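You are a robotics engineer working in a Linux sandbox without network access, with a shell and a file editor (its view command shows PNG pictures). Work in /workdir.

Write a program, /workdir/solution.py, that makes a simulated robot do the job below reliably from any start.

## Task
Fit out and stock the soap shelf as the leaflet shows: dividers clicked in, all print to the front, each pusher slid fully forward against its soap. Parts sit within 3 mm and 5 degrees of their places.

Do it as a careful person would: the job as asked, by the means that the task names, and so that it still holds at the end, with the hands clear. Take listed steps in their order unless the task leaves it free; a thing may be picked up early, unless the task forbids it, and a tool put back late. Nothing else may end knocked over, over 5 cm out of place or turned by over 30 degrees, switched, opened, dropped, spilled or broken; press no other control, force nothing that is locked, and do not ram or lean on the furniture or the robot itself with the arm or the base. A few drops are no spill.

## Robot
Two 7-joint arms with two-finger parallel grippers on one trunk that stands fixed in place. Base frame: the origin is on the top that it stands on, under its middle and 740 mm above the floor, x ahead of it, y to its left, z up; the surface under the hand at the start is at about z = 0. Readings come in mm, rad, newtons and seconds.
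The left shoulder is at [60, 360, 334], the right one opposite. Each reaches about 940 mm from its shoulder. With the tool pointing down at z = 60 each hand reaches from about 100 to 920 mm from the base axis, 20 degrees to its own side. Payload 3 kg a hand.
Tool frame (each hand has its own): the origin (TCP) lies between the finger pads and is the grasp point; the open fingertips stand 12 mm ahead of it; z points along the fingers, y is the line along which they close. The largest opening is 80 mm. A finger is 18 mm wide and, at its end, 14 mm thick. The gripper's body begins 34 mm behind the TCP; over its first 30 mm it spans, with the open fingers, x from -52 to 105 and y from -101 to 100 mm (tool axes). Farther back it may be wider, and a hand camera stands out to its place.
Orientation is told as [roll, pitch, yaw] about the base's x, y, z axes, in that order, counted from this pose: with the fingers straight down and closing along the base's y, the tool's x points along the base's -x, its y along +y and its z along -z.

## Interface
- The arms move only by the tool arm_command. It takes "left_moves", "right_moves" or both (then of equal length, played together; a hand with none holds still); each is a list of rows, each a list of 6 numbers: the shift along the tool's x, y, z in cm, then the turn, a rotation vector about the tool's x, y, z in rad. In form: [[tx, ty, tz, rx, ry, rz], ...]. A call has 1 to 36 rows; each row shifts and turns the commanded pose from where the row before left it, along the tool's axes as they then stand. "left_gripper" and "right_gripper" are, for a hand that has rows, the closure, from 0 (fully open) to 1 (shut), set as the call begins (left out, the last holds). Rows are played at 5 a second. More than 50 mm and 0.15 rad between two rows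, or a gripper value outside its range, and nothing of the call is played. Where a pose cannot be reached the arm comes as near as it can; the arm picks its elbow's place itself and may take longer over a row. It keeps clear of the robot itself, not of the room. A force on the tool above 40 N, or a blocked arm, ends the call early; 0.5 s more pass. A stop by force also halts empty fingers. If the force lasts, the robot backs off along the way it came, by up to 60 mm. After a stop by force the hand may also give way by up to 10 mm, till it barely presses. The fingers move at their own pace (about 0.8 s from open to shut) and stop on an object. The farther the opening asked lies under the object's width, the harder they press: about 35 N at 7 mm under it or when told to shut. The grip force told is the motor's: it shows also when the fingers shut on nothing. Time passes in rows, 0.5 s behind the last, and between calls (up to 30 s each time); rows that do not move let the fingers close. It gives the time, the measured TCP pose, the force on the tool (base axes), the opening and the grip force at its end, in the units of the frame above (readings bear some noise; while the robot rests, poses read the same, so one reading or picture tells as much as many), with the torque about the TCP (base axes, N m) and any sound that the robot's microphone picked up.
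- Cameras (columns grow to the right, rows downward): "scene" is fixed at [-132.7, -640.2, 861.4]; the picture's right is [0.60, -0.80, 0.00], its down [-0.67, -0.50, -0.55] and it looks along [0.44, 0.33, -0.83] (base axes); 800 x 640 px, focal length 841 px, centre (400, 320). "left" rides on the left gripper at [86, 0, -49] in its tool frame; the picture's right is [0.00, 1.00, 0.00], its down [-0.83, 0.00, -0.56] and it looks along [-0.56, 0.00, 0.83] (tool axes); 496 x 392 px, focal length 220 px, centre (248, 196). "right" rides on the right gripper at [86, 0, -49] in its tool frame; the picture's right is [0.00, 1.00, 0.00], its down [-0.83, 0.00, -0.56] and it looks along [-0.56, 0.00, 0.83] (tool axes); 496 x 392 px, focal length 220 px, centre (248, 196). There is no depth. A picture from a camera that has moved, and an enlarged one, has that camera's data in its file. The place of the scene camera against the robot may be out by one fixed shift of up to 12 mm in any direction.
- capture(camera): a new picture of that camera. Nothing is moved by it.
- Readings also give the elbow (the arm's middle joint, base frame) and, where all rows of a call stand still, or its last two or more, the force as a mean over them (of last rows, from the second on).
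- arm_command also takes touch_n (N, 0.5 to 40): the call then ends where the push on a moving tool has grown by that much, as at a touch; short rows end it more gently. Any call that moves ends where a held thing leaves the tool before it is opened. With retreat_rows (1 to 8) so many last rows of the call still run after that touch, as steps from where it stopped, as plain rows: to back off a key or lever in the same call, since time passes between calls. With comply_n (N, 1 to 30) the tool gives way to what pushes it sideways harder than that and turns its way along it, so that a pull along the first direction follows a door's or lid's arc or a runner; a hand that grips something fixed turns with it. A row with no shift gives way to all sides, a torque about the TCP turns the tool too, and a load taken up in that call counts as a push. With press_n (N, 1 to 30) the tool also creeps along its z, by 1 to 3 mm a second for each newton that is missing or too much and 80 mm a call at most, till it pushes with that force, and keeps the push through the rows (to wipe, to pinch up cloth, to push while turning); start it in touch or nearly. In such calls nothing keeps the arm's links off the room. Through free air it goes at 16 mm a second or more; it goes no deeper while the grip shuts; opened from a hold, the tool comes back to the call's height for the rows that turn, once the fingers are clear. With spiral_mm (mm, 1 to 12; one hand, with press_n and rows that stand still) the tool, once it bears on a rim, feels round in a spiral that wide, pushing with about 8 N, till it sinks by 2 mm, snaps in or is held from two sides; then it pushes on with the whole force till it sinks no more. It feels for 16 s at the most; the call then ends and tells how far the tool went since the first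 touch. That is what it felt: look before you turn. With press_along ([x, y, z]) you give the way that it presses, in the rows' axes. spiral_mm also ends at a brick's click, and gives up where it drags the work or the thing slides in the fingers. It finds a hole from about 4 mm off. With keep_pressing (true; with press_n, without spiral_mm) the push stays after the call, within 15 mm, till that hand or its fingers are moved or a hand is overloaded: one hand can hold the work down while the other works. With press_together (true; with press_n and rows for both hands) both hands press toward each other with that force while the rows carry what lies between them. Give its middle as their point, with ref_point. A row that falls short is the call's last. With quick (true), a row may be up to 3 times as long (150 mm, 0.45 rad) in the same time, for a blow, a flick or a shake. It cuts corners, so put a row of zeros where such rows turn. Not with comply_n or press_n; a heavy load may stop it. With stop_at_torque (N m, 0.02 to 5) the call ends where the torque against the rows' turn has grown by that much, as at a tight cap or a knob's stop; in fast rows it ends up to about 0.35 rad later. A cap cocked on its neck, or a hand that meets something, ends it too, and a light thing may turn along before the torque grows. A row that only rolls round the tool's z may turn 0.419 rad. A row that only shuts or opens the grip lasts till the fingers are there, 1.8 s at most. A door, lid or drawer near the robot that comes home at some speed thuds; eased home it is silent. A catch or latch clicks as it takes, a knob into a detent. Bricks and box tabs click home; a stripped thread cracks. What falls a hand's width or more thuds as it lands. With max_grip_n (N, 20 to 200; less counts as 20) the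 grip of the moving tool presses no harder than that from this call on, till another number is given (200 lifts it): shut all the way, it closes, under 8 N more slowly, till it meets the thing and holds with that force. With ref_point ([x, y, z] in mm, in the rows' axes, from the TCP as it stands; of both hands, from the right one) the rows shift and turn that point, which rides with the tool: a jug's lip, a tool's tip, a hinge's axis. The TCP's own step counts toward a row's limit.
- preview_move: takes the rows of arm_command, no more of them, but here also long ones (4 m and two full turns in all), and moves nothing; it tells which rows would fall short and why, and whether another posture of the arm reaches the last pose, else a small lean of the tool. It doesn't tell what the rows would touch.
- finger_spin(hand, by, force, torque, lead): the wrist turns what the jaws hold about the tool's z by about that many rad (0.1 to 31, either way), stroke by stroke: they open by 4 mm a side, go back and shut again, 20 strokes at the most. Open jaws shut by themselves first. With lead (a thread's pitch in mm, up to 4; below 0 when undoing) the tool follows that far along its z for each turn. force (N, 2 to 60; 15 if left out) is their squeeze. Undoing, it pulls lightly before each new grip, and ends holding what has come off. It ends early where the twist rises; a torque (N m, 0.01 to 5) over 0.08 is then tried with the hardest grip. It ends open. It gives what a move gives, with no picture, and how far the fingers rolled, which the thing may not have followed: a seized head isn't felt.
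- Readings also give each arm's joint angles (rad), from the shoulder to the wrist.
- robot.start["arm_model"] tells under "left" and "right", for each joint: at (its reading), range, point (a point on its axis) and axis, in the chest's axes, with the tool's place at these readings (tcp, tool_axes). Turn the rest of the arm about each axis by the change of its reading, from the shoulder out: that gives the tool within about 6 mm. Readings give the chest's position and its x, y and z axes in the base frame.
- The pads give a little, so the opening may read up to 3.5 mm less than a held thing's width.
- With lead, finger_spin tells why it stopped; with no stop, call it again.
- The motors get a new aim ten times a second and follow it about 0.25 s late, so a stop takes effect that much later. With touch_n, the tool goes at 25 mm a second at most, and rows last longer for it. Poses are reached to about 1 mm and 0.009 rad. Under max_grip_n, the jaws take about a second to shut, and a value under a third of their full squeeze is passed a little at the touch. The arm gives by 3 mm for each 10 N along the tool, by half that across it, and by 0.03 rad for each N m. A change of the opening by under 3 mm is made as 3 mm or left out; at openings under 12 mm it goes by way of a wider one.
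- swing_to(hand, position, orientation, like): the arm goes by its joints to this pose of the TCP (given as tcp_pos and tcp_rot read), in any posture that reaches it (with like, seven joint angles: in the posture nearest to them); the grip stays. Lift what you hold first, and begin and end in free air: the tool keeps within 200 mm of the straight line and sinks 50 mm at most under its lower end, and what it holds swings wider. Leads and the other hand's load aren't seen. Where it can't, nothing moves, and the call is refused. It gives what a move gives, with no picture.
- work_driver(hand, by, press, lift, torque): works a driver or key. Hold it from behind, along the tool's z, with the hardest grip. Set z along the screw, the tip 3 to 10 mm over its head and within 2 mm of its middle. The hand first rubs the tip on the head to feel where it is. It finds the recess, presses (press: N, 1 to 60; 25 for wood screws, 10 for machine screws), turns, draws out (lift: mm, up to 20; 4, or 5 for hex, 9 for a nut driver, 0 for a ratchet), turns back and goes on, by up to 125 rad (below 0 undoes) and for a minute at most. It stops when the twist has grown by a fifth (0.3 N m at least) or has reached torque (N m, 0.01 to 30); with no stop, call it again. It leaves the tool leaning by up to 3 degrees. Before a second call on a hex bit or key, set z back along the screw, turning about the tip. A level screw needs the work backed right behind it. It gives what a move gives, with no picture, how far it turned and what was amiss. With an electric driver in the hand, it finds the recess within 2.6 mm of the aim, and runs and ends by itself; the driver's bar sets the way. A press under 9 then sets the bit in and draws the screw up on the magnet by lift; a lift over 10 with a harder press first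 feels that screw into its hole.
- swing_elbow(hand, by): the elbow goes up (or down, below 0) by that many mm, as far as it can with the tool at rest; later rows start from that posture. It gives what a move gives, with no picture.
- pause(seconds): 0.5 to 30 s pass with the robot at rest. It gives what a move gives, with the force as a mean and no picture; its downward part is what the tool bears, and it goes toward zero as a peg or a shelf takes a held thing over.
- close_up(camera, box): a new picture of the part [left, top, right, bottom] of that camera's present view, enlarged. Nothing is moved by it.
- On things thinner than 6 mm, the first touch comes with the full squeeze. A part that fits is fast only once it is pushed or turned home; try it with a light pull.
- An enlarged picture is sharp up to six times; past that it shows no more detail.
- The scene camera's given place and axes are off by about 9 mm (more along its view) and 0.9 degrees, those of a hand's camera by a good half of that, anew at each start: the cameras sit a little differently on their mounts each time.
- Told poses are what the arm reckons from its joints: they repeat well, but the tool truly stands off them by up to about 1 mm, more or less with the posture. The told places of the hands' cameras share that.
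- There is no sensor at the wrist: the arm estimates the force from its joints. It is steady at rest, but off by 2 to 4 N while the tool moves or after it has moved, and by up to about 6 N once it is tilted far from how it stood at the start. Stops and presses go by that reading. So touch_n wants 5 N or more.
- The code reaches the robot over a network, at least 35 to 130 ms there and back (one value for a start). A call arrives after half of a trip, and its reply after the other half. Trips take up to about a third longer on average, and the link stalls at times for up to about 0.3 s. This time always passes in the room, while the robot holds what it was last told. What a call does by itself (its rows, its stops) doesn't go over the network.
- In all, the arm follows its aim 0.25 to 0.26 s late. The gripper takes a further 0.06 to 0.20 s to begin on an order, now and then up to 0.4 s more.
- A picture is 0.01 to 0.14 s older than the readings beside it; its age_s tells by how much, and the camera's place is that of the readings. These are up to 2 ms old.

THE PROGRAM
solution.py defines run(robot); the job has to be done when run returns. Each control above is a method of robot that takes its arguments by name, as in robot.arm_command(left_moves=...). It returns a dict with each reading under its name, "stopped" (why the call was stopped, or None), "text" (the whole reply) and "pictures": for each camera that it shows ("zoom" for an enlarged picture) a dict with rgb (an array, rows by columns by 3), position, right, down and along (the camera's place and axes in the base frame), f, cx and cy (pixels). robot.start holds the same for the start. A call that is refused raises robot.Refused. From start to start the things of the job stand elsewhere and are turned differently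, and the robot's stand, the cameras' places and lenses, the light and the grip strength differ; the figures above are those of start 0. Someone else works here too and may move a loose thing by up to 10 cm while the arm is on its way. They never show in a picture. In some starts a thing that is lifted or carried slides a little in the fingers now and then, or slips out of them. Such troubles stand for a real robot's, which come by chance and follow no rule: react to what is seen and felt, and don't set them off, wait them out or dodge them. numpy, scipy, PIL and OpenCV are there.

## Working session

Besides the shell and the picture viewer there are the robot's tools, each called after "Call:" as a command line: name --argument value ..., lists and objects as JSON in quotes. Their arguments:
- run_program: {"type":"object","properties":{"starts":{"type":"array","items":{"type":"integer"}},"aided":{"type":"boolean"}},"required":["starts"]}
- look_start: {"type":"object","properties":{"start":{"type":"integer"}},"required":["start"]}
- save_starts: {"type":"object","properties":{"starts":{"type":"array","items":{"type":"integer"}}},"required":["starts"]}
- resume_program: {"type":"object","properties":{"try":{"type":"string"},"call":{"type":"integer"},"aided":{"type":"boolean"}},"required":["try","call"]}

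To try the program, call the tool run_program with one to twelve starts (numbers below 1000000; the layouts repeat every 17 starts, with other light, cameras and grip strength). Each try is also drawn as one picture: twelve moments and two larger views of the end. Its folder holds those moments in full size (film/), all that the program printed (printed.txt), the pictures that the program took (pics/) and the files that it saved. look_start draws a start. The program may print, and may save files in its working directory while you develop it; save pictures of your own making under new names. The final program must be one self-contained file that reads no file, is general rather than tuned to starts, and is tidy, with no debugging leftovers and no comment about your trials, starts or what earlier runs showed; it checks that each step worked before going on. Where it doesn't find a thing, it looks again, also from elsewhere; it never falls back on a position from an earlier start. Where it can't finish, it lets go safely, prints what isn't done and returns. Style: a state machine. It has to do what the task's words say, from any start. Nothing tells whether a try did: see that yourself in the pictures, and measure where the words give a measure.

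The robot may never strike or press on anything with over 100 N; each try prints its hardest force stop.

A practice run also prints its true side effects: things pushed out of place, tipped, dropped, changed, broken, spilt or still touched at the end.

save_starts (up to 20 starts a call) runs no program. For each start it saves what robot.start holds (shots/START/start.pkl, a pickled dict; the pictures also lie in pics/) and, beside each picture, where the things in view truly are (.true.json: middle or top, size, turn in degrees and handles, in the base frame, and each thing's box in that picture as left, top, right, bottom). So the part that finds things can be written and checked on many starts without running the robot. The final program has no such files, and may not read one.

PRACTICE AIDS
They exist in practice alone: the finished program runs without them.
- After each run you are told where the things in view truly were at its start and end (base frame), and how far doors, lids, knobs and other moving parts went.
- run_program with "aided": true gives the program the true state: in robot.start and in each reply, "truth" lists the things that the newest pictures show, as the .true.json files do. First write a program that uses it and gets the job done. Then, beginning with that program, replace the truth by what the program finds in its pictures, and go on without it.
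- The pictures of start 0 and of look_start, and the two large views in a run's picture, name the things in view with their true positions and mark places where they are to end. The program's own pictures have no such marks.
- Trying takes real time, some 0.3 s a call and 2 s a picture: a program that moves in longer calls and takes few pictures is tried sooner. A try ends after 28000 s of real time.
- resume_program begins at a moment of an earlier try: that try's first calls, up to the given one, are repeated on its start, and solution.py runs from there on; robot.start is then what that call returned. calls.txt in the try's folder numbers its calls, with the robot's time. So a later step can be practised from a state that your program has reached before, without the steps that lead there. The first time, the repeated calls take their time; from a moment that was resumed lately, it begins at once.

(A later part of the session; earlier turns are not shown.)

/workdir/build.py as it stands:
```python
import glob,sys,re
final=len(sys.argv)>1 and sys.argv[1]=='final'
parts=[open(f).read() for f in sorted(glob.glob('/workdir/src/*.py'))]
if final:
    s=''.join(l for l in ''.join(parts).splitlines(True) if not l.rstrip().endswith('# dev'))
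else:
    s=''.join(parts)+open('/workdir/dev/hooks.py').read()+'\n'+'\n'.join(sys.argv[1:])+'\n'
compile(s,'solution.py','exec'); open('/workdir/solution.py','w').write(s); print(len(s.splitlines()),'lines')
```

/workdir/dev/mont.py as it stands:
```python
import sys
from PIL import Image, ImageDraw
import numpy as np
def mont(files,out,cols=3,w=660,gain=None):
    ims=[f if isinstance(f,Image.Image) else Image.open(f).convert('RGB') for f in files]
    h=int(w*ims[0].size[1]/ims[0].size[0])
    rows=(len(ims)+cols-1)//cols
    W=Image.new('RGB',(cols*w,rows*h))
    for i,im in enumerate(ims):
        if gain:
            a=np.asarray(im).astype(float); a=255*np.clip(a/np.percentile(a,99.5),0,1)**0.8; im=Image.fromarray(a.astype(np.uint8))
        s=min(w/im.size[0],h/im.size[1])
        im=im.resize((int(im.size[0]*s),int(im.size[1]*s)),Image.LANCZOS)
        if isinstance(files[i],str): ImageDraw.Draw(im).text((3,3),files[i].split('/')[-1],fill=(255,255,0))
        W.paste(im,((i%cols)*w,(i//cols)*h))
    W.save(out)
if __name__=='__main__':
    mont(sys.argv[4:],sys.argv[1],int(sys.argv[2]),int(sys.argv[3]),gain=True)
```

```bash
cd /workdir && cat src/70_job.py src/90_run.py
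```

```text
# ------------------------------------------------------------------- the leaflet and the grips

class Place:
    """Where the leaflet wants a part: its seat in the shelf, and the height at which it enters."""

    def __init__(self, name, shape, x, y, z, rim, flavour=None):
        self.name, self.shape, self.flavour = name, shape, flavour
        self.seat, self.rim, self.part = frame(x, y, z), rim, None


def leaflet_steps():
    """The places in the leaflet's order. Within one list the order is free."""
    def boxes(x, which):
        return [Place(f'{which} {f} soap', BOX, x, y, RUNNER_Z, 64, f) for f, y in LANE_Y.items()]

    def tickets(*flavours):
        return [Place(f'{f} ticket', TICKET, TICKET_X, LANE_Y[f], SEAT_Z, STRIP_Z, f)
                for f in flavours]

    return [[Place('divider', DIVIDER, 0, y, SEAT_Z, RAIL_Z) for y in DIVIDER_Y],
            [Place('front stop', STOP, STOP_X, y, SEAT_Z, RAIL_Z) for y in LANE_Y.values()],
            boxes(LANE_FRONT + 20, 'first'), boxes(LANE_FRONT + 76, 'second'),
            [Place(f'{f} pusher', PUSHER, LANE_FRONT + 64, y, RUNNER_Z, None, f)
             for f, y in LANE_Y.items()],
            tickets('rose', 'ocean'), tickets('lemon'),
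            [Place('sign', SIGN, SIGN_X, 0, SEAT_Z, RAIL_Z)]]


class Grip:
    """One way of holding a part: the tool's pose in the part's frame, and the openings it needs."""

    def __init__(self, shape, yaw, overlap, lean, aside):
        self.yaw, self.overlap, self.lean, self.aside, self.cost = yaw, overlap, lean, aside, 0.0
        top = frame(z=shape.height - overlap, yaw=np.radians(yaw)) @ frame(x=aside)
        self.tool = top @ frame(pitch=np.radians(lean)) @ frame(z=12) @ FINGERS_DOWN
        self.width = 3 if shape is DIVIDER else round(abs(self.tool[:3, 1]) @ (shape.high - shape.low))
        self.wide = self.width + (14 if self.width < 10 else 16)
        self.loose = self.width + (9 if self.width < 10 else 7)
        self.force = 20 if shape is TICKET else 200
        self.label = tuple(float(v) if v % 1 else int(v) for v in (yaw, overlap, lean, aside))  # dev


@functools.cache
def grips(shape):
    """All the ways in which a part may be held, the best liked first."""
    yaws, overlaps, leans, asides = {
        DIVIDER: ((0, 180), (21, 15, 10), (12, 24), (25, 45)),
        STOP: ((90, -90), (21, 15, 10), (12, 24, 36), (10,)),
        BOX: ((90, -90, 0, 180), (24, 17), (12, 24, 36), (12,)),
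        TICKET: ((0, 180), (13, 9, 4.5), (4, 10, 17, 24), ()),
        SIGN: ((90, -90), (24,), (12, 24), (16, 35))}[shape]
    leans, asides = ((0, *values, *np.negative(values)) for values in (leans, asides))
    every = [Grip(shape, *choice) for choice in itertools.product(yaws, overlaps, leans, asides)]
    for grip in every:
        grip.cost = ((overlaps[0] - grip.overlap) / 8 + abs(grip.lean) / 18 + abs(grip.aside) / 12
                     + 2 * (grip.width > 55))
    return sorted((grip for grip in every if grip.width < 55 or not grip.aside),
                  key=lambda grip: grip.cost)


Plan = collections.namedtuple('Plan', 'cost arm part place grip short lifts')


def play_of(shape, shift, tilt, held=False):
    """The spread of a fit for a part that stands in its slot or is held."""
    return (shift, shift, shift if held else 1, tilt, tilt, tilt)


def centred(seat, grip):
    """A part's seat in the hand after the fingers have squared it up between them."""
    ideal = inverse(grip.tool)
    off = step_of(seat @ grip.tool) * (1, 0, 1, 0, 1, 0)
    return nudge(off) @ ideal


def hand_room(pose, width, things, heights=(0,)):
    """The gap between the things and a hand that stands at these heights above a pose."""
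    hand, lifts = hand_shape(width), np.outer(heights, Z)[:, None]
    reach = np.linalg.norm(apply(pose, hand.corners)[:, :2] - pose[:2, 3], axis=1).max() + 15
    blocks = blocks_of(things)
    close = Solids(blocks).gaps(pose[:3, 3] + 50 * Z) < reach + 30
    if not close.any():
        return np.inf
    solids = Solids([block for block, near in zip(blocks, close) if near])
    edges = np.concatenate([apply(t.pose, t.shape.hull) for t in things])
    edges = edges[(np.linalg.norm(edges[:, :2] - pose[:2, 3], axis=1) < reach)]
    return min(solids.distance(apply(pose, hand.hull) + lifts).min(),
               Solids(hand.placed(pose)).distance(edges - lifts).min(initial=np.inf))


def viewpoint(target, distance, yaw, lean):
    """The tool pose from which the camera has a point in the clear part of its view."""
    pose = frame(yaw=yaw, pitch=np.radians(lean)) @ FINGERS_DOWN
    pose[:3, 3] = target - pose[:3, :3] @ ((86, 0, -49) + distance * np.array([-0.34, 0, 0.94]))
    return pose


# ----------------------------------------------------------------------------------- the job

class Job:
    """The state machine. Each state is a method that returns the next state."""

    def __init__(self, robot):
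        self.arms = left, right = Arm(robot, 'left'), Arm(robot, 'right')
        left.other, right.other = right, left
        self.scene, self.steps = Scene(), leaflet_steps()
        self.unknown = [Thing('unseen', Shape([(0, 440, -700, 700, 0, 165),
                                               (440, 740, -700, 700, 0, 275)], spacing=500), frame())]
        self.views = []
        self.wanted, self.plan, self.busy = [], None, None

    def run(self):
        state = self.survey
        while state:
            DEV.state(self, state)  # dev
            state = state()

    # ---- moving about

    def obstacles(self, *without):
        return self.scene.things(*without) + self.unknown

    def go(self, arm, path):
        """Bring the tool to the end of a path, in a posture from which rows can follow it back."""
        things = self.obstacles()
        postures, costs = Space(arm, things, arm.balls()).postures(path)
        costs = costs + 0.4 * np.linalg.norm(postures - arm.q, axis=1)
        return any(arm.travel(things, postures[k], path[-1]) for k in np.argsort(costs)[:12:4])

    def park(self, arm):
        if arm.astray(arm.rest):
            if not arm.travel(self.obstacles(), arm.rest, arm.rest_pose):
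                raise Trouble(f'the {arm.side} arm finds no way to its rest')

    def visit(self, arm, poses):
        """Go to the first of these poses that the arm reaches with ease."""
        space = Space(arm, self.obstacles(), arm.balls())
        for pose in poses:
            postures, costs = space.postures([pose])
            if (costs < 2.5).any() and self.go(arm, [pose]):
                return True
        return False

    # ---- finding the things

    def survey(self):
        for arm in self.arms:
            arm.glide(raised(arm.pose, 400 - arm.pose[2, 3]))
        for arm in sorted(self.arms, key=lambda a: -a.outward * a.pose[1, 3]):
            self.park(arm)
        for arm in self.arms:
            for y in (390, 100):
                if self.go(arm, [frame(430, y * arm.outward, 480, pitch=0.6) @ FINGERS_DOWN]):
                    if y == 100:
                        arm.look().learn_table()
                    self.views += arm.look_widely()
            self.park(arm)
        ground = Ground(0, 720, -720, 720, 3.0)
        for thing in (self.scene.shelf, self.scene.leaflet):
            if not self.scene.find(thing, self.views, ground):
                raise Trouble(f'the {thing.name} is not to be seen')
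        self.unknown = [Thing('unseen', Shape([(0, 740, -700, 700, 0, 165)], spacing=500), frame())]
        return self.calibrate

    def calibrate(self):
        """Learn how each camera sits on its hand, from views of the shelf all round."""
        shelf = self.scene.shelf
        middle = apply(shelf.pose, (-15, 0, RAIL_Z))
        for arm in self.arms:
            views = []
            for yaw, lean, distance in ((0, 0, 250), (1.5, 0, 250), (2.8, 0, 250), (0, 25, 380),
                                        (-1.5, 0, 250), (-2.8, 0, 250)):
                poses = [viewpoint(middle, distance + more, yaw * less, lean)
                         for less in (1, 0.85) for more in (0, 50)]
                if self.visit(arm, poses):
                    views.append(arm.look(apply(shelf.pose, SHELF.corners * (1.15, 1.15, 1))))
            for spread in ((25, 25, 10, 0.02, 0.02, 0.04), (3, 3, 2, 0.005, 0.005, 0.01)):
                fits = [Fit([view], SHELF, shelf.pose, spread, blocks_of(self.scene.pushers))
                        for view in views]
                for fit in fits: DEV.fit('calibrate', fit, spread[0] < 5)  # dev
                marks = [mark for fit in fits if fit.support > 0.7 for mark in fit.marks]
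                if len(marks) < 3:
                    raise Trouble(f'the {arm.side} camera got too few views of the shelf')
                shelf.seat, rest = calibrate(arm.camera, shelf.pose, marks)
            DEV.log('calibrated', arm.side, step_of(inverse(arm.camera.drawn) @ arm.camera.mount) * (1, 1, 1, 1e3, 1e3, 1e3), step_of(shelf.pose), rest)  # dev
            self.park(arm)
        return self.take_stock

    def take_stock(self):
        scene, ground = self.scene, Ground(0, 720, -720, 720, 3.0)
        for view in self.views:
            view.cache.pop('open', None)
        for thing in (scene.leaflet, scene.stand, scene.rack, scene.holder, *scene.boxes):
            if not scene.find(thing, self.views, ground):
                raise Trouble(f'the {thing.name} is not to be seen')
        scene.name_tickets(self.views)
        self.unknown = []
        DEV.scene(self)  # dev
        return self.next_step

    # ---- choosing what to do

    def next_step(self):
        for step in self.steps:
            self.wanted = [place for place in step if place.part is None]
            if self.wanted:
                return self.push if self.wanted[0].shape is PUSHER else self.choose
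        return self.inspect

    def choose(self):
        """Settle on a part, its place, the arm and the grip."""
        plans, kinds = [], {place.flavour: place for place in reversed(self.wanted)}
        for place, part in itertools.product(kinds.values(), self.scene.parts):
            if ((part.shape, part.flavour) == (place.shape, place.flavour)
                    and part.host is not self.scene.shelf):
                plans += self.plans(part, place)
                if any(plan.cost < 3.5 for plan in plans):
                    break
        if not plans:
            raise Trouble(f'no grip serves for the {self.wanted[0].name}')
        self.plan = min(plans, key=lambda plan: plan.cost)
        DEV.log('  plan', self.plan.part.name, self.plan.part.pose[:2, 3].round(), self.plan.place.name, self.plan.arm.side, self.plan.grip.label, 'cost %.1f' % self.plan.cost, self.plan.short, self.plan.lifts)  # dev
        return self.approach

    def plans(self, part, place):
        """The good ways of taking a part to a place."""
        things, goal = self.obstacles(part), self.scene.shelf.pose @ place.seat
        rims = part.host.shape.height if part.host else 0, place.rim
        found, best, tried = [], np.inf, {}
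        for grip in grips(part.shape):
            if grip.cost + 1 > best:
                break
            take, give = part.pose @ grip.tool, goal @ grip.tool
            arms = [arm for arm in self.arms
                    if grip.cost + tried.get((arm, grip.yaw, grip.lean), 0) < best + 0.5]
            room = hand_room(take, grip.wide, things, (0, 25, 50, 75)) if arms else 0
            shorts = np.arange(0, 6.6, 0.5) if part.shape is TICKET else (0,)
            short = next((s for s in shorts if room > 2
                          and hand_room(give, grip.loose, things, (s, 30, 60)) > 1), None)
            if short is None:
                continue
            cost = grip.cost + short / 3 + 4 * ramp(room, 9, 2)
            for arm in arms if cost + 1 < best else ():
                space = Space(arm, things, arm.balls(grip.wide, part.shape, inverse(grip.tool)),
                              arm.other.rest)
                effort, lifts = 0.4 * (arm is not self.busy), []
                for tool, foot, rim in zip((take, give), (part.pose, goal), rims):
                    if np.isfinite(effort):
                        more, height = space.lift(tool, foot[2, 3], rim)
                        effort, lifts = effort + more, lifts + [height]
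                tried[arm, grip.yaw, grip.lean] = effort
                if cost + effort < best:
                    best = cost + effort
                    found.append(Plan(best, arm, part, place, grip, short, lifts))
        return found

    # ---- taking a part

    def approach(self):
        """Go above the part and see exactly where it stands."""
        arm, part, grip = self.plan.arm, self.plan.part, self.plan.grip
        self.busy = arm
        self.park(arm.other)
        arm.jaws(grip.wide)
        if not self.go(arm, rise(part.pose @ grip.tool, self.plan.lifts[0])):
            raise Trouble(f'there is no way to the {part.name}')
        before = part.pose
        self.locate(arm, part)
        if apart(before, part.pose)[0] > 12 or apart(before, part.pose)[1] > 0.2:
            return self.choose
        return self.grasp

    def locate(self, arm, part):
        scene, host = self.scene, part.host
        if host is not None:
            view = arm.look(apply(host.pose, host.shape.corners))
            fit = Fit([view], Group(scene.contents(host)), host.pose, (10, 10, 1, 0, 0, 0.06),
                      scene.near(host.pose, host) + blocks_of([host]))
            DEV.fit(host.name, fit)  # dev
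            host.seat = frame(*fit.pose[:2, 3], 0, yaw_of(fit.pose))
        else:
            view = arm.look(apply(part.pose, BOX.corners * (2, 1.6, 1)))
            fit = Fit([view], BOX, part.pose, (10, 10, 1, 0, 0, 0.2), scene.near(part.pose, part))
            DEV.fit(part.name, fit)  # dev
            pose, plain = scene.facing(part, [view], fit.pose)
            part.put(pose, None)

    def grasp(self):
        arm, part, grip = self.plan.arm, self.plan.part, self.plan.grip
        arm.glide(raised(part.pose @ grip.tool, grip.overlap + 14))
        view = arm.look(apply(part.pose, part.shape.corners))
        fit = Fit([view], part.shape, part.pose, play_of(part.shape, 3, 0.04),
                  self.scene.near(part.pose, part))
        DEV.fit('stored ' + part.name, fit)  # dev
        stood = frame(*fit.pose[:3, 3], yaw_of(fit.pose))
        take = stood @ grip.tool
        arm.glide(raised(take, grip.overlap + 5))
        if arm.glide(take, 5, touch_n=7):
            raise Trouble(f'the fingers met something beside the {part.name}')
        DEV.look('open ' + part.name, self, arm, part, stood)  # dev
        arm.jaws(0, grip.force)
        DEV.log('   closed', arm.width, arm.force, (arm.pose[:3, 3] - take[:3, 3]).round(1))  # dev
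        if abs(arm.width - grip.width) > 2.5:
            raise Trouble(f'the fingers did not close on the {part.name}')
        part.put(stood, arm)
        part.seat = centred(part.seat, grip)
        arm.load = part
        DEV.look('shut ' + part.name, self, arm, part, part.pose)  # dev
        arm.glide(raised(arm.pose, 30), 8)
        arm.glide(raised(take, self.plan.lifts[0]), 20)
        self.check_load(arm, arm.look(apply(part.pose, part.shape.corners)))
        return self.carry

    def check_load(self, arm, view):
        part = arm.load
        fit = Fit([view], part.shape, part.pose, play_of(part.shape, 1, 0.01, True), pivot=inverse(part.seat)[:3, 3])
        DEV.fit('held ' + part.name, fit)  # dev
        DEV.log('     width', arm.width)  # dev

    # ---- putting it into the shelf

    def carry(self):
        arm, place = self.plan.arm, self.plan.place
        give = self.scene.shelf.pose @ place.seat @ inverse(arm.load.seat)
        if not self.go(arm, rise(give, self.plan.lifts[1])):
            raise Trouble(f'there is no way to the place of the {place.name}')
        return self.insert

    def sight_shelf(self, arm, views, spread):
        """The shelf's pose as these pictures have it."""
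        scene = self.scene
        hiding = scene.near(scene.shelf.pose, scene.shelf) + blocks_of(
            scene.pushers + scene.contents(scene.shelf) + ([arm.load] if arm.load else []))
        fit = Fit(views, SHELF, scene.shelf.pose, spread, hiding)
        DEV.fit('shelf', fit)  # dev
        if fit.support > 0.6:
            scene.shelf.seat = frame(*fit.pose[:2, 3], 0, yaw_of(fit.pose))
        return fit.pose

    def insert(self):
        arm, part, place = self.plan.arm, self.plan.part, self.plan.place
        shelf = self.sight_shelf(arm, [arm.look(apply(self.scene.shelf.pose, SHELF.corners))],
                                 (8, 8, 2, 0.005, 0.005, 0.03))
        depth = place.rim - place.seat[2, 3]

        def tool_at(height):
            return shelf @ place.seat @ frame(z=height) @ inverse(part.seat)

        arm.glide(tool_at(depth + 10), 15)
        views = [arm.look(), arm.look(apply(part.pose, part.shape.corners))]
        shelf = self.sight_shelf(arm, views, (2, 2, 2, 0.005, 0.005, 0.01))
        self.check_load(arm, views[1])
        shelf = shelf @ DEV.offset(self)  # dev
        for above in (6, 3.5, 1.5):
            arm.glide(tool_at(depth + above), 3)
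        aim = self.plan.short or -2
        stopped = arm.glide(tool_at(aim), 4, touch_n=7)
        left = (inverse(shelf @ place.seat) @ part.pose)[:3, 3]
        DEV.log('   inserted', part.name, left, stopped, arm.force)  # dev
        if left[2] > depth - 3:
            raise Trouble(f'the {part.name} did not go in')
        if part.shape is DIVIDER:
            arm.glide(tool_at(-9), 2, touch_n=27)
            DEV.log('   pressed', (inverse(shelf @ place.seat) @ part.pose)[:3, 3], DEV.text)  # dev
        return self.release

    def release(self):
        arm, part, place = self.plan.arm, self.plan.part, self.plan.place
        arm.jaws(self.plan.grip.loose)
        part.seat, part.host, arm.load, place.part = place.seat, self.scene.shelf, None, part
        start = arm.pose
        arm.glide(raised(start, 30), 10)
        arm.glide(raised(start, self.plan.lifts[1] - 10))
        view = arm.look(apply(part.pose, part.shape.corners))
        self.sight_shelf(arm, [view], (3, 3, 2, 0.005, 0.005, 0.01))
        fit = Fit([view], part.shape, part.pose, (3, 3, 6, 0.04, 0.04, 0.04), self.scene.near(part.pose, part))
        DEV.fit('placed ' + part.name, fit)  # dev
        return self.next_step

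    # ---- the pushers

    def push(self):
        """Slide a pusher forward with the shut fingers until its soap stands at the front."""
        scene, place = self.scene, self.wanted[0]
        pusher = next(p for p in scene.pushers if p.flavour == place.flavour)
        options = []
        for arm, yaw in itertools.product(self.arms, (0, np.pi)):
            hold = frame(PUSHER.high[0] + 9, 0, 77 - RUNNER_Z, yaw) @ FINGERS_DOWN
            start, end = pusher.pose @ frame(5) @ hold, scene.shelf.pose @ place.seat @ hold
            path = [between(end, start, share) for share in (0, 0.33, 0.66)] + rise(start, 65)
            costs = Space(arm, self.obstacles(), arm.balls(0), arm.other.rest).postures(path)[1]
            options.append((costs.min(initial=np.inf) + 0.4 * (arm is not self.busy), arm, hold, path))
        _, arm, hold, path = min(options, key=lambda option: option[0])
        self.busy = arm
        self.park(arm.other)
        arm.jaws(0)
        if not self.go(arm, path):
            raise Trouble(f'there is no way to the {pusher.name}')
        shelf = self.sight_shelf(arm, [arm.look()], (8, 8, 2, 0.005, 0.005, 0.03))
        start = shelf @ pusher.seat @ frame(5) @ hold
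        arm.glide(raised(start, 20))
        arm.glide(start, 5, touch_n=7)
        end = shelf @ place.seat @ frame(-3) @ hold
        for _ in range(6):
            stopped = arm.glide(between(arm.pose, end, 1), 4, touch_n=6)
            DEV.log('   pushed', (inverse(shelf @ place.seat @ hold) @ arm.pose)[:3, 3], arm.force)  # dev
            if not stopped or apart(arm.pose, end)[0] < 6:
                break
        arm.glide(shelf @ frame(4) @ inverse(shelf) @ arm.pose)
        arm.glide(raised(arm.pose, 70))
        pusher.seat, place.part = place.seat, pusher
        for box in scene.contents(scene.shelf):
            if box.shape is BOX and box.flavour == place.flavour:
                box.seat = frame(LANE_FRONT + (16 if box.seat[0, 3] < -30 else 48), *box.seat[1:3, 3])
        view = arm.look()
        self.sight_shelf(arm, [view], (8, 8, 2, 0.005, 0.005, 0.03))
        fit = Fit([view], PUSHER, pusher.pose, (12, 1, 1, 0, 0, 0), scene.near(pusher.pose, pusher))
        DEV.fit('pusher', fit)  # dev
        return self.next_step

    def inspect(self):
        for arm in self.arms:
            self.park(arm)
        return None


def run(robot):
    DEV.start(robot)  # dev
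    Job(robot).run()
```

```bash
cd /workdir && cat dev/hooks.py dev/off.py dev/show.py dev/fake.py dev/t9.py; cat v/layouts.json | head -c 1500
```

```text
import pickle as _pk, time as _time, os as _os
from PIL import Image as _Image, ImageDraw as _Draw
np.set_printoptions(precision=2, suppress=True, linewidth=200)
class _Dev:
    n = 0; t = 0.0; truth = None; live = False; calls = 0; opts = {}; quiet = False
    def start(s, robot):
        s.live = True; s.t0 = _time.time(); s.robot = robot
        s.truth = robot.start.get('truth')
        _pk.dump(robot.start, open('start.pkl', 'wb'))
    def log(s, *a):
        if not s.live:
            if not s.quiet: print(*a)
            return
        with open('log.txt', 'a') as f: print(*a, file=f)
    def reply(s, arm, r):
        s.t = r['time_s']; s.calls += 1
        keep = [l for l in r['text'].split('\n') if not l.startswith(('left_', 'right_', 'time_s', 'chest', 'left joints', 'right joints')) and l.strip()]
        s.text = ' | '.join(keep)
    def glide(s, arm, target, stopped, options):
        e = arm.pose[:3, 3] - target[:3, 3]; r = Rotation.from_matrix(arm.pose[:3, :3] @ target[:3, :3].T).as_rotvec() * 1e3
        s.log('    glide', arm.side[0], target[:3, 3].round(1), 'err', e.round(1), r.round(), 'F', arm.force.round(), 'w', arm.width, options or '', s.text[:200] if stopped or len(s.text) > 45 else '')
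    def swing(s, arm, q, pose, stopped):
        dq = abs(arm.q - q).max()
        if dq > 0.05 or stopped or len(s.text) > 150: s.log('    swing', arm.side[0], pose[:3, 3].round(), q, 'dq %.2f' % dq, stopped or '', s.text[:250])
    def state(s, job, state):
        s.log('== %s  t=%.0f real=%.0f' % (state.__name__, s.t, _time.time() - getattr(s, 't0', 0)))
    def found(s, thing, pose):
        s.log('  found', thing.name, None if pose is None else (pose[:3, 3].round(1), round(float(np.degrees(yaw_of(pose))), 1)))
    def pack(s, v):
        return dict(rgb=v.rgb, tool=v.tool, f=v.f, centre=v.centre, hands=v.hands, mount=v.camera.mount, table=v.camera.table)
    def fit(s, name, fit, save=True):
        s.n += 1
        s.log('   fit %03d' % s.n, name, 'sup %.2f n %d' % (fit.support, fit.seen), 'd', fit.change[:3], (fit.change[3:] * 1e3).round(1))
        if s.live and save:
            shape = [k for k, v in globals().items() if v is fit.shape]
            _pk.dump(dict(views=[s.pack(v) for v in fit.views], shape=shape[0] if shape else None, guess=fit.guess, pose=fit.pose, spread=fit.spread, blocks=fit.blocks, pivot=fit.pivot,
                          points=fit.shape.points, ways=fit.shape.ways, own=fit.shape.placed(np.eye(4))), open('f%03d_%s.pkl' % (s.n, name.replace(' ', '_')), 'wb'))
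    def offset(s, job): return np.eye(4)
    def look(s, name, job, arm, part, pose):
        if s.opts.get('looks'):
            s.fit(name, Fit([arm.look(apply(pose, part.shape.corners))], part.shape, pose, (2, 2, 1, .02, .02, .02), job.scene.near(pose, part), pivot=(inverse(pose) @ arm.pose)[:3, 3]))
    def views(s, name, views):
        if s.live: _pk.dump(dict(views=[s.pack(v) for v in views]), open('v_%s.pkl' % name, 'wb'))
    def scene(s, job):
        s.views('survey', job.views)
        if s.live: _pk.dump([(t.name, t.pose) for t in job.scene.things()], open('scene.pkl', 'wb'))
DEV = _Dev()
import pickle,time,json,glob,os,sys
for _f in sorted(glob.glob('/workdir/src/*.py'))+['/workdir/dev/hooks.py']: exec(compile(open(_f).read(),_f,'exec'))
from PIL import Image, ImageDraw
from mont import mont
LAY=json.load(open('/workdir/v/layouts.json'))
def unpack(d):
    c=Camera.__new__(Camera); c.mount=d['mount']; c.table=d['table']; c.drawn=frame(86.0, 0.0, -49.0, pitch=-0.5975) @ frame(yaw=np.pi / 2)
    v=View.__new__(View); v.camera=c; v.rgb=d['rgb']; v.hands=d['hands']; v.tool=d['tool']; v.f=d['f']; v.centre=d['centre']; v.size=np.array(v.rgb.shape[1::-1]); v.cache={}
    return v
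class Saved:
    def __init__(s,d): s.points,s.ways,s.own=d['points'],d['ways'],d['own']
    def placed(s,p): return [(p@a,b) for a,b in s.own]
def rundir(r):
    return sorted(glob.glob('/workdir/runs/%s*'%r))[-1] if not os.path.isdir(r) else r
def load(run,name):
    f=sorted(glob.glob(rundir(run)+'/'+(('f%03d_'%name) if isinstance(name,int) else name)+'*.pkl'))[0]
    d=pickle.load(open(f,'rb')); d['views']=[unpack(v) for v in d['views']]; d['file']=f
    if 'points' in d: d['saved']=Saved(d)
    return d
def gray(a,s=1): return Image.fromarray(np.uint8(np.clip(a*255*s,0,255))).convert('RGB')
def draw(v,items,up=2,blocks=(),label='',every=1):
    a=v.rgb.astype(float); a=255*np.clip(a/np.percentile(a,99.5),0,1)**0.7
    im=Image.fromarray(a.astype(np.uint8)).resize((a.shape[1]*up,a.shape[0]*up),Image.BICUBIC); d=ImageDraw.Draw(im)
    B=list(blocks)+[x for s,p in items for x in s.placed(p)]
    for k,(s,p) in enumerate(items):
        px,ok=v.sees(apply(p,s.points[::every]),B)
        for u in (px[ok]+.5)*up-.5: d.rectangle([u[0]-.6,u[1]-.6,u[0]+.6,u[1]+.6],fill=[(255,0,0),(0,255,255),(255,0,255)][k%3])
    d.text((4,4),label,fill=(255,255,0))
    return im
from off import *
run=sys.argv[1]; cols=int(sys.argv[2]); w=int(sys.argv[3]); ims=[]
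for a in sys.argv[4:]:
    k,_,j=a.partition(':'); ds=[load(run,int(x)) for x in k.split('+')]; d=ds[0]
    for i,v in enumerate(d['views']):
        if j=='' or str(i) in j: ims.append(draw(v,[(e['saved'],e['pose']) for e in ds],2 if w>500 else 1,d['blocks'] if len(ds)==1 else (),os.path.basename(d['file'])))
mont(ims,'/workdir/v/a.png',cols,w)
from off import *
class Fake:
    class Refused(Exception): pass
    def __init__(s,lay):
        s.start=pickle.load(open(f'/workdir/shots/{lay}/start.pkl','rb'))
        s.ch={h:Chain(s.start,h) for h in('left','right')}; s.q={h:np.array(s.start[h+'_joint angles']) for h in s.ch}; s.w={h:80. for h in s.ch}; s.hops=0; s.dist=0
    def reply(s):
        r={'text':'','stopped':None,'time_s':0}
        for h in s.ch:
            T=s.ch[h].tool_pose(s.q[h]); r[h+'_joint angles']=s.q[h]; r[h+'_gripper_width']=s.w[h]; r[h+'_ft_force']=[0,0,0]
            r[h+'_tcp_pos']=T[:3,3]; r[h+'_tcp_rot']=Rotation.from_matrix((T@FINGERS_DOWN)[:3,:3]).as_euler('xyz')
        return r
    def swing_to(s,hand,position,orientation,like):
        s.hops+=1; s.dist+=np.linalg.norm(s.q[hand]-like); s.q[hand]=np.array(like); return s.reply()
    def arm_command(s,**k):
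        for h in s.ch:
            if h+'_gripper' in k: s.w[h]=80*(1-k[h+'_gripper'])
            T=s.ch[h].tool_pose(s.q[h])
            for r in k.get(h+'_moves',[]):
                T=T@nudge(np.array(r)*(10,10,10,1,1,1)); s.q[h]=s.ch[h].follow(s.q[h][None],T)[0][0]
        return s.reply()
from fake import *
DEV.quiet=True
def setup(lay):
    job=Job(Fake(lay)); sc=job.scene; T=LAY[str(lay)]['things']
    P=lambda t: frame(*t['centre'][:2],0,np.radians(t['yaw']+90))
    c=np.array([(350,-150),(350,-50),(350,-150),(350,-150),(300,-200),(350,150),(300,-200),(350,-150),(350,-50),(350,150),(350,50),(350,-50),(350,-150),(350,50),(350,50),(350,0),(350,150)][lay])
    sc.shelf.seat=frame(*c)
    L=[(562,-123,1.7),(544,-42,.7),(500,-202,5),(526,-276,0),(502,-177,-2.6),(506,39,0),(465,-329,-1.5),(515,-306,1.7),(548,-47,-1),(506,92,-3),(558,61,-1.5),(528,-116,0),(517,-227,-10),(492,-97,-3),(545,-41,-.6),(507,-89,-5),(544,58,2.3)][lay]
    sc.leaflet.seat=frame(L[0],L[1],0,np.radians(L[2]))@LEAFLET_SEAT
    sc.stand.seat=P([t for t in T if 'sign' in t['name']][0])
    d=max([t for t in T if t['name']=='divider'],key=lambda t:t['centre'][1]); sc.rack.seat=P(d)@frame(y=-54)
    sc.holder.seat=P([t for t in T if t['name']=='ocean soap ticket'][0])@frame(100)
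    for f in FLAVOURS:
        for b,t in zip([b for b in sc.boxes if b.flavour==f],[t for t in T if t['name']==f+' soap box']): b.seat=P(t)
    for p,f in zip([p for p in sc.parts if p.shape is TICKET],('ocean','rose','lemon')): p.flavour=f; p.name=f+' ticket'
    for a in job.arms: a.glide(raised(a.pose,400-a.pose[2,3]))
    for arm in sorted(job.arms, key=lambda a: -a.outward * a.pose[1, 3]): job.park(arm)
    job.unknown=[]
    return job
if __name__=='__main__':
  for lay in map(int,sys.argv[1:]):
    job=setup(lay); sc=job.scene; t0=time.time(); out=[]
    while True:
        st=job.next_step()
        if st==job.inspect: break
        if st==job.push:
            for pl in job.wanted:
                p=next(p for p in sc.pushers if p.flavour==pl.flavour); p.seat=pl.seat; pl.part=p
            for b in sc.boxes: b.seat=frame(LANE_FRONT + (16 if b.seat[0, 3] < -30 else 48), *b.seat[1:3, 3])
            continue
        try: job.choose()
        except Trouble as e:
            out.append('FAIL %s'%e); pl=job.wanted[0]; p=next(p for p in sc.parts if (p.shape,p.flavour)==(pl.shape,pl.flavour) and p.host is not sc.shelf); out.append(str(p.pose[:2,3])); p.seat,p.host,pl.part=pl.seat,sc.shelf,p; continue
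        P=job.plan; arm,part,grip=P.arm,P.part,P.grip; job.busy=arm; job.park(arm.other); arm.jaws(grip.wide); h0=arm.robot.hops
        ok1=job.go(arm,rise(part.pose@grip.tool,P.lifts[0])); q1=arm.q
        part.seat,part.host,arm.load=inverse(grip.tool),arm,part
        ok2=job.go(arm,rise(sc.shelf.pose@P.place.seat@grip.tool,P.lifts[1]))
        part.seat,part.host,arm.load,P.place.part=P.place.seat,sc.shelf,None,part
        if P.cost>7 or not(ok1 and ok2): out.append('%s:%s%s %.1f s%.1f%s%s'%(part.name.replace(' ','')[:7],arm.side[0],grip.label,P.cost,P.short,'' if ok1 and ok2 else ' NOWAY%d%d'%(ok1,ok2),' low%s'%np.int_(P.lifts).tolist() if min(P.lifts)<105 else ''))
    print(lay,'%.0fs hops %d'%(time.time()-t0,arm.robot.hops),' | '.join(out),flush=True)
{"0": {"shelf": [351.8929748535156, -149.96791076660156], "things": [{"name": "front stop", "centre": [377.0, -555.0, 27.0], "size": [44.0, 3.0, 46.0], "yaw": -102.0, "tilt": 0, "foot_top_z": [4.0, 50.0]}, {"name": "rose soap ticket", "centre": [299.0, -538.0, 21.0], "size": [52.0, 3.0, 33.0], "yaw": -102.0, "tilt": 0, "foot_top_z": [4.0, 37.0]}, {"name": "rose soap box", "centre": [108.0, 199.0, 44.0], "size": [58.0, 32.0, 88.0], "yaw": -106.0, "tilt": 0, "foot_top_z": [0.0, 88.0]}, {"name": "rose soap box", "centre": [516.0, -218.0, 44.0], "size": [58.0, 32.0, 88.0], "yaw": -89.0, "tilt": 0, "foot_top_z": [0.0, 88.0]}, {"name": "front stop", "centre": [416.0, -564.0, 27.0], "size": [44.0, 3.0, 46.0], "yaw": -102.0, "tilt": 0, "foot_top_z": [4.0, 50.0]}, {"name": "lemon soap ticket", "centre": [338.0, -547.0, 21.0], "size": [52.0, 3.0, 33.0], "yaw": -102.0, "tilt": 0, "foot_top_z": [4.0, 37.0]}, {"name": "lemon soap box", "centre": [490.0, 290.0, 44.0], "size": [58.0, 32.0, 88.0], "yaw": -176.0, "tilt": 0, "foot_top_z":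 [0.0, 88.0]}, {"name": "lemon soap box", "centre": [328.0, 23.0, 44.0], "size": [58.0, 32.0, 88.0], "yaw": 43.0, "tilt": 0, "foot_top_z": [0.0, 88.0]}, {"name": "front stop", "centre": [456.0, -573.0, 27.0], "size": [44.0, 3.0, 46.0], "yaw": -102.0, "tilt": 0, "foot_top_z": [4.0, 50.0]}, {"name": "ocean soap ticket", "centre": [260.0, -530.0, 21.0], "size": [52.0, 3.0, 33.0], "yaw": -102.0, "tilt": 0, "foot_top_z": [4.0, 37.0]}, {"name": "ocean soap box", "ce
```

```bash
cd /workdir && python3 build.py "DEV.opts={'looks':1}"
```

```text
1601 lines
```

Call:
run_program --starts '[13]'

```text
start 13: the program crashed; ended at 324 s after 234 calls; force stops 0; side effects: ps stop0 is still touched; picture: runs/013_start13/film.png
truly, at the start (base frame, mm): front stop middle [364.0, -342.0, 27.0], turned -81.0 degrees; rose soap ticket middle [285.0, -355.0, 21.0], turned -81.0 degrees; rose soap box middle [56.0, 208.0, 44.0], turned -166.0 degrees; rose soap box middle [269.0, 407.0, 44.0], turned -32.0 degrees; front stop middle [404.0, -335.0, 27.0], turned -81.0 degrees; lemon soap ticket middle [325.0, -348.0, 21.0], turned -81.0 degrees; lemon soap box middle [388.0, 246.0, 44.0], turned -172.0 degrees; lemon soap box middle [241.0, 312.0, 44.0], turned 116.0 degrees; front stop middle [443.0, -328.0, 27.0], turned -81.0 degrees; ocean soap ticket middle [246.0, -361.0, 21.0], turned -81.0 degrees; ocean soap box middle [164.0, 219.0, 44.0], turned 73.0 degrees; ocean soap box middle [431.0, 468.0, 44.0], turned -39.0 degrees; offer sign middle [583.0, 295.0, 82.0], turned -74.0 degrees; divider middle [307.0, -119.0, 30.0], turned -75.0 degrees; divider middle [316.0, -154.0, 30.0], turned -75.0 degrees; divider middle [326.0, -189.0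, 30.0], turned -75.0 degrees
truly, at the end (base frame, mm): front stop middle [271.0, 114.0, 49.0], turned -91.0 degrees; rose soap ticket middle [285.0, -355.0, 21.0], turned -81.0 degrees; rose soap box middle [56.0, 208.0, 44.0], turned -166.0 degrees; rose soap box middle [269.0, 407.0, 44.0], turned -32.0 degrees; front stop middle [404.0, -335.0, 27.0], turned -81.0 degrees; lemon soap ticket middle [325.0, -348.0, 21.0], turned -81.0 degrees; lemon soap box middle [388.0, 246.0, 44.0], turned -172.0 degrees; lemon soap box middle [241.0, 312.0, 44.0], turned 116.0 degrees; front stop middle [443.0, -328.0, 27.0], turned -81.0 degrees; ocean soap ticket middle [246.0, -361.0, 21.0], turned -81.0 degrees; ocean soap box middle [164.0, 219.0, 44.0], turned 73.0 degrees; ocean soap box middle [431.0, 468.0, 44.0], turned -39.0 degrees; offer sign middle [583.0, 295.0, 82.0], turned -74.0 degrees; divider middle [348.0, -49.0, 38.0], turned -90.0 degrees; divider middle [349.0, 17.0, 38.0], turned -90.0 degrees; divider middle [349.0, 83.0, 38.0], turned -90.0 degrees
Traceback (most recent call last):
  File "solution.py", line 1550, in run
    Job(robot).run()
    ~~~~~~~~~~~~~~^^
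  File "solution.py", line 1237, in run
    state = state()
  File "solution.py", line 1482, in insert
    raise Trouble(f'the {part.name} did not go in')
<run_path>.Trouble: the front stop did not go in
```

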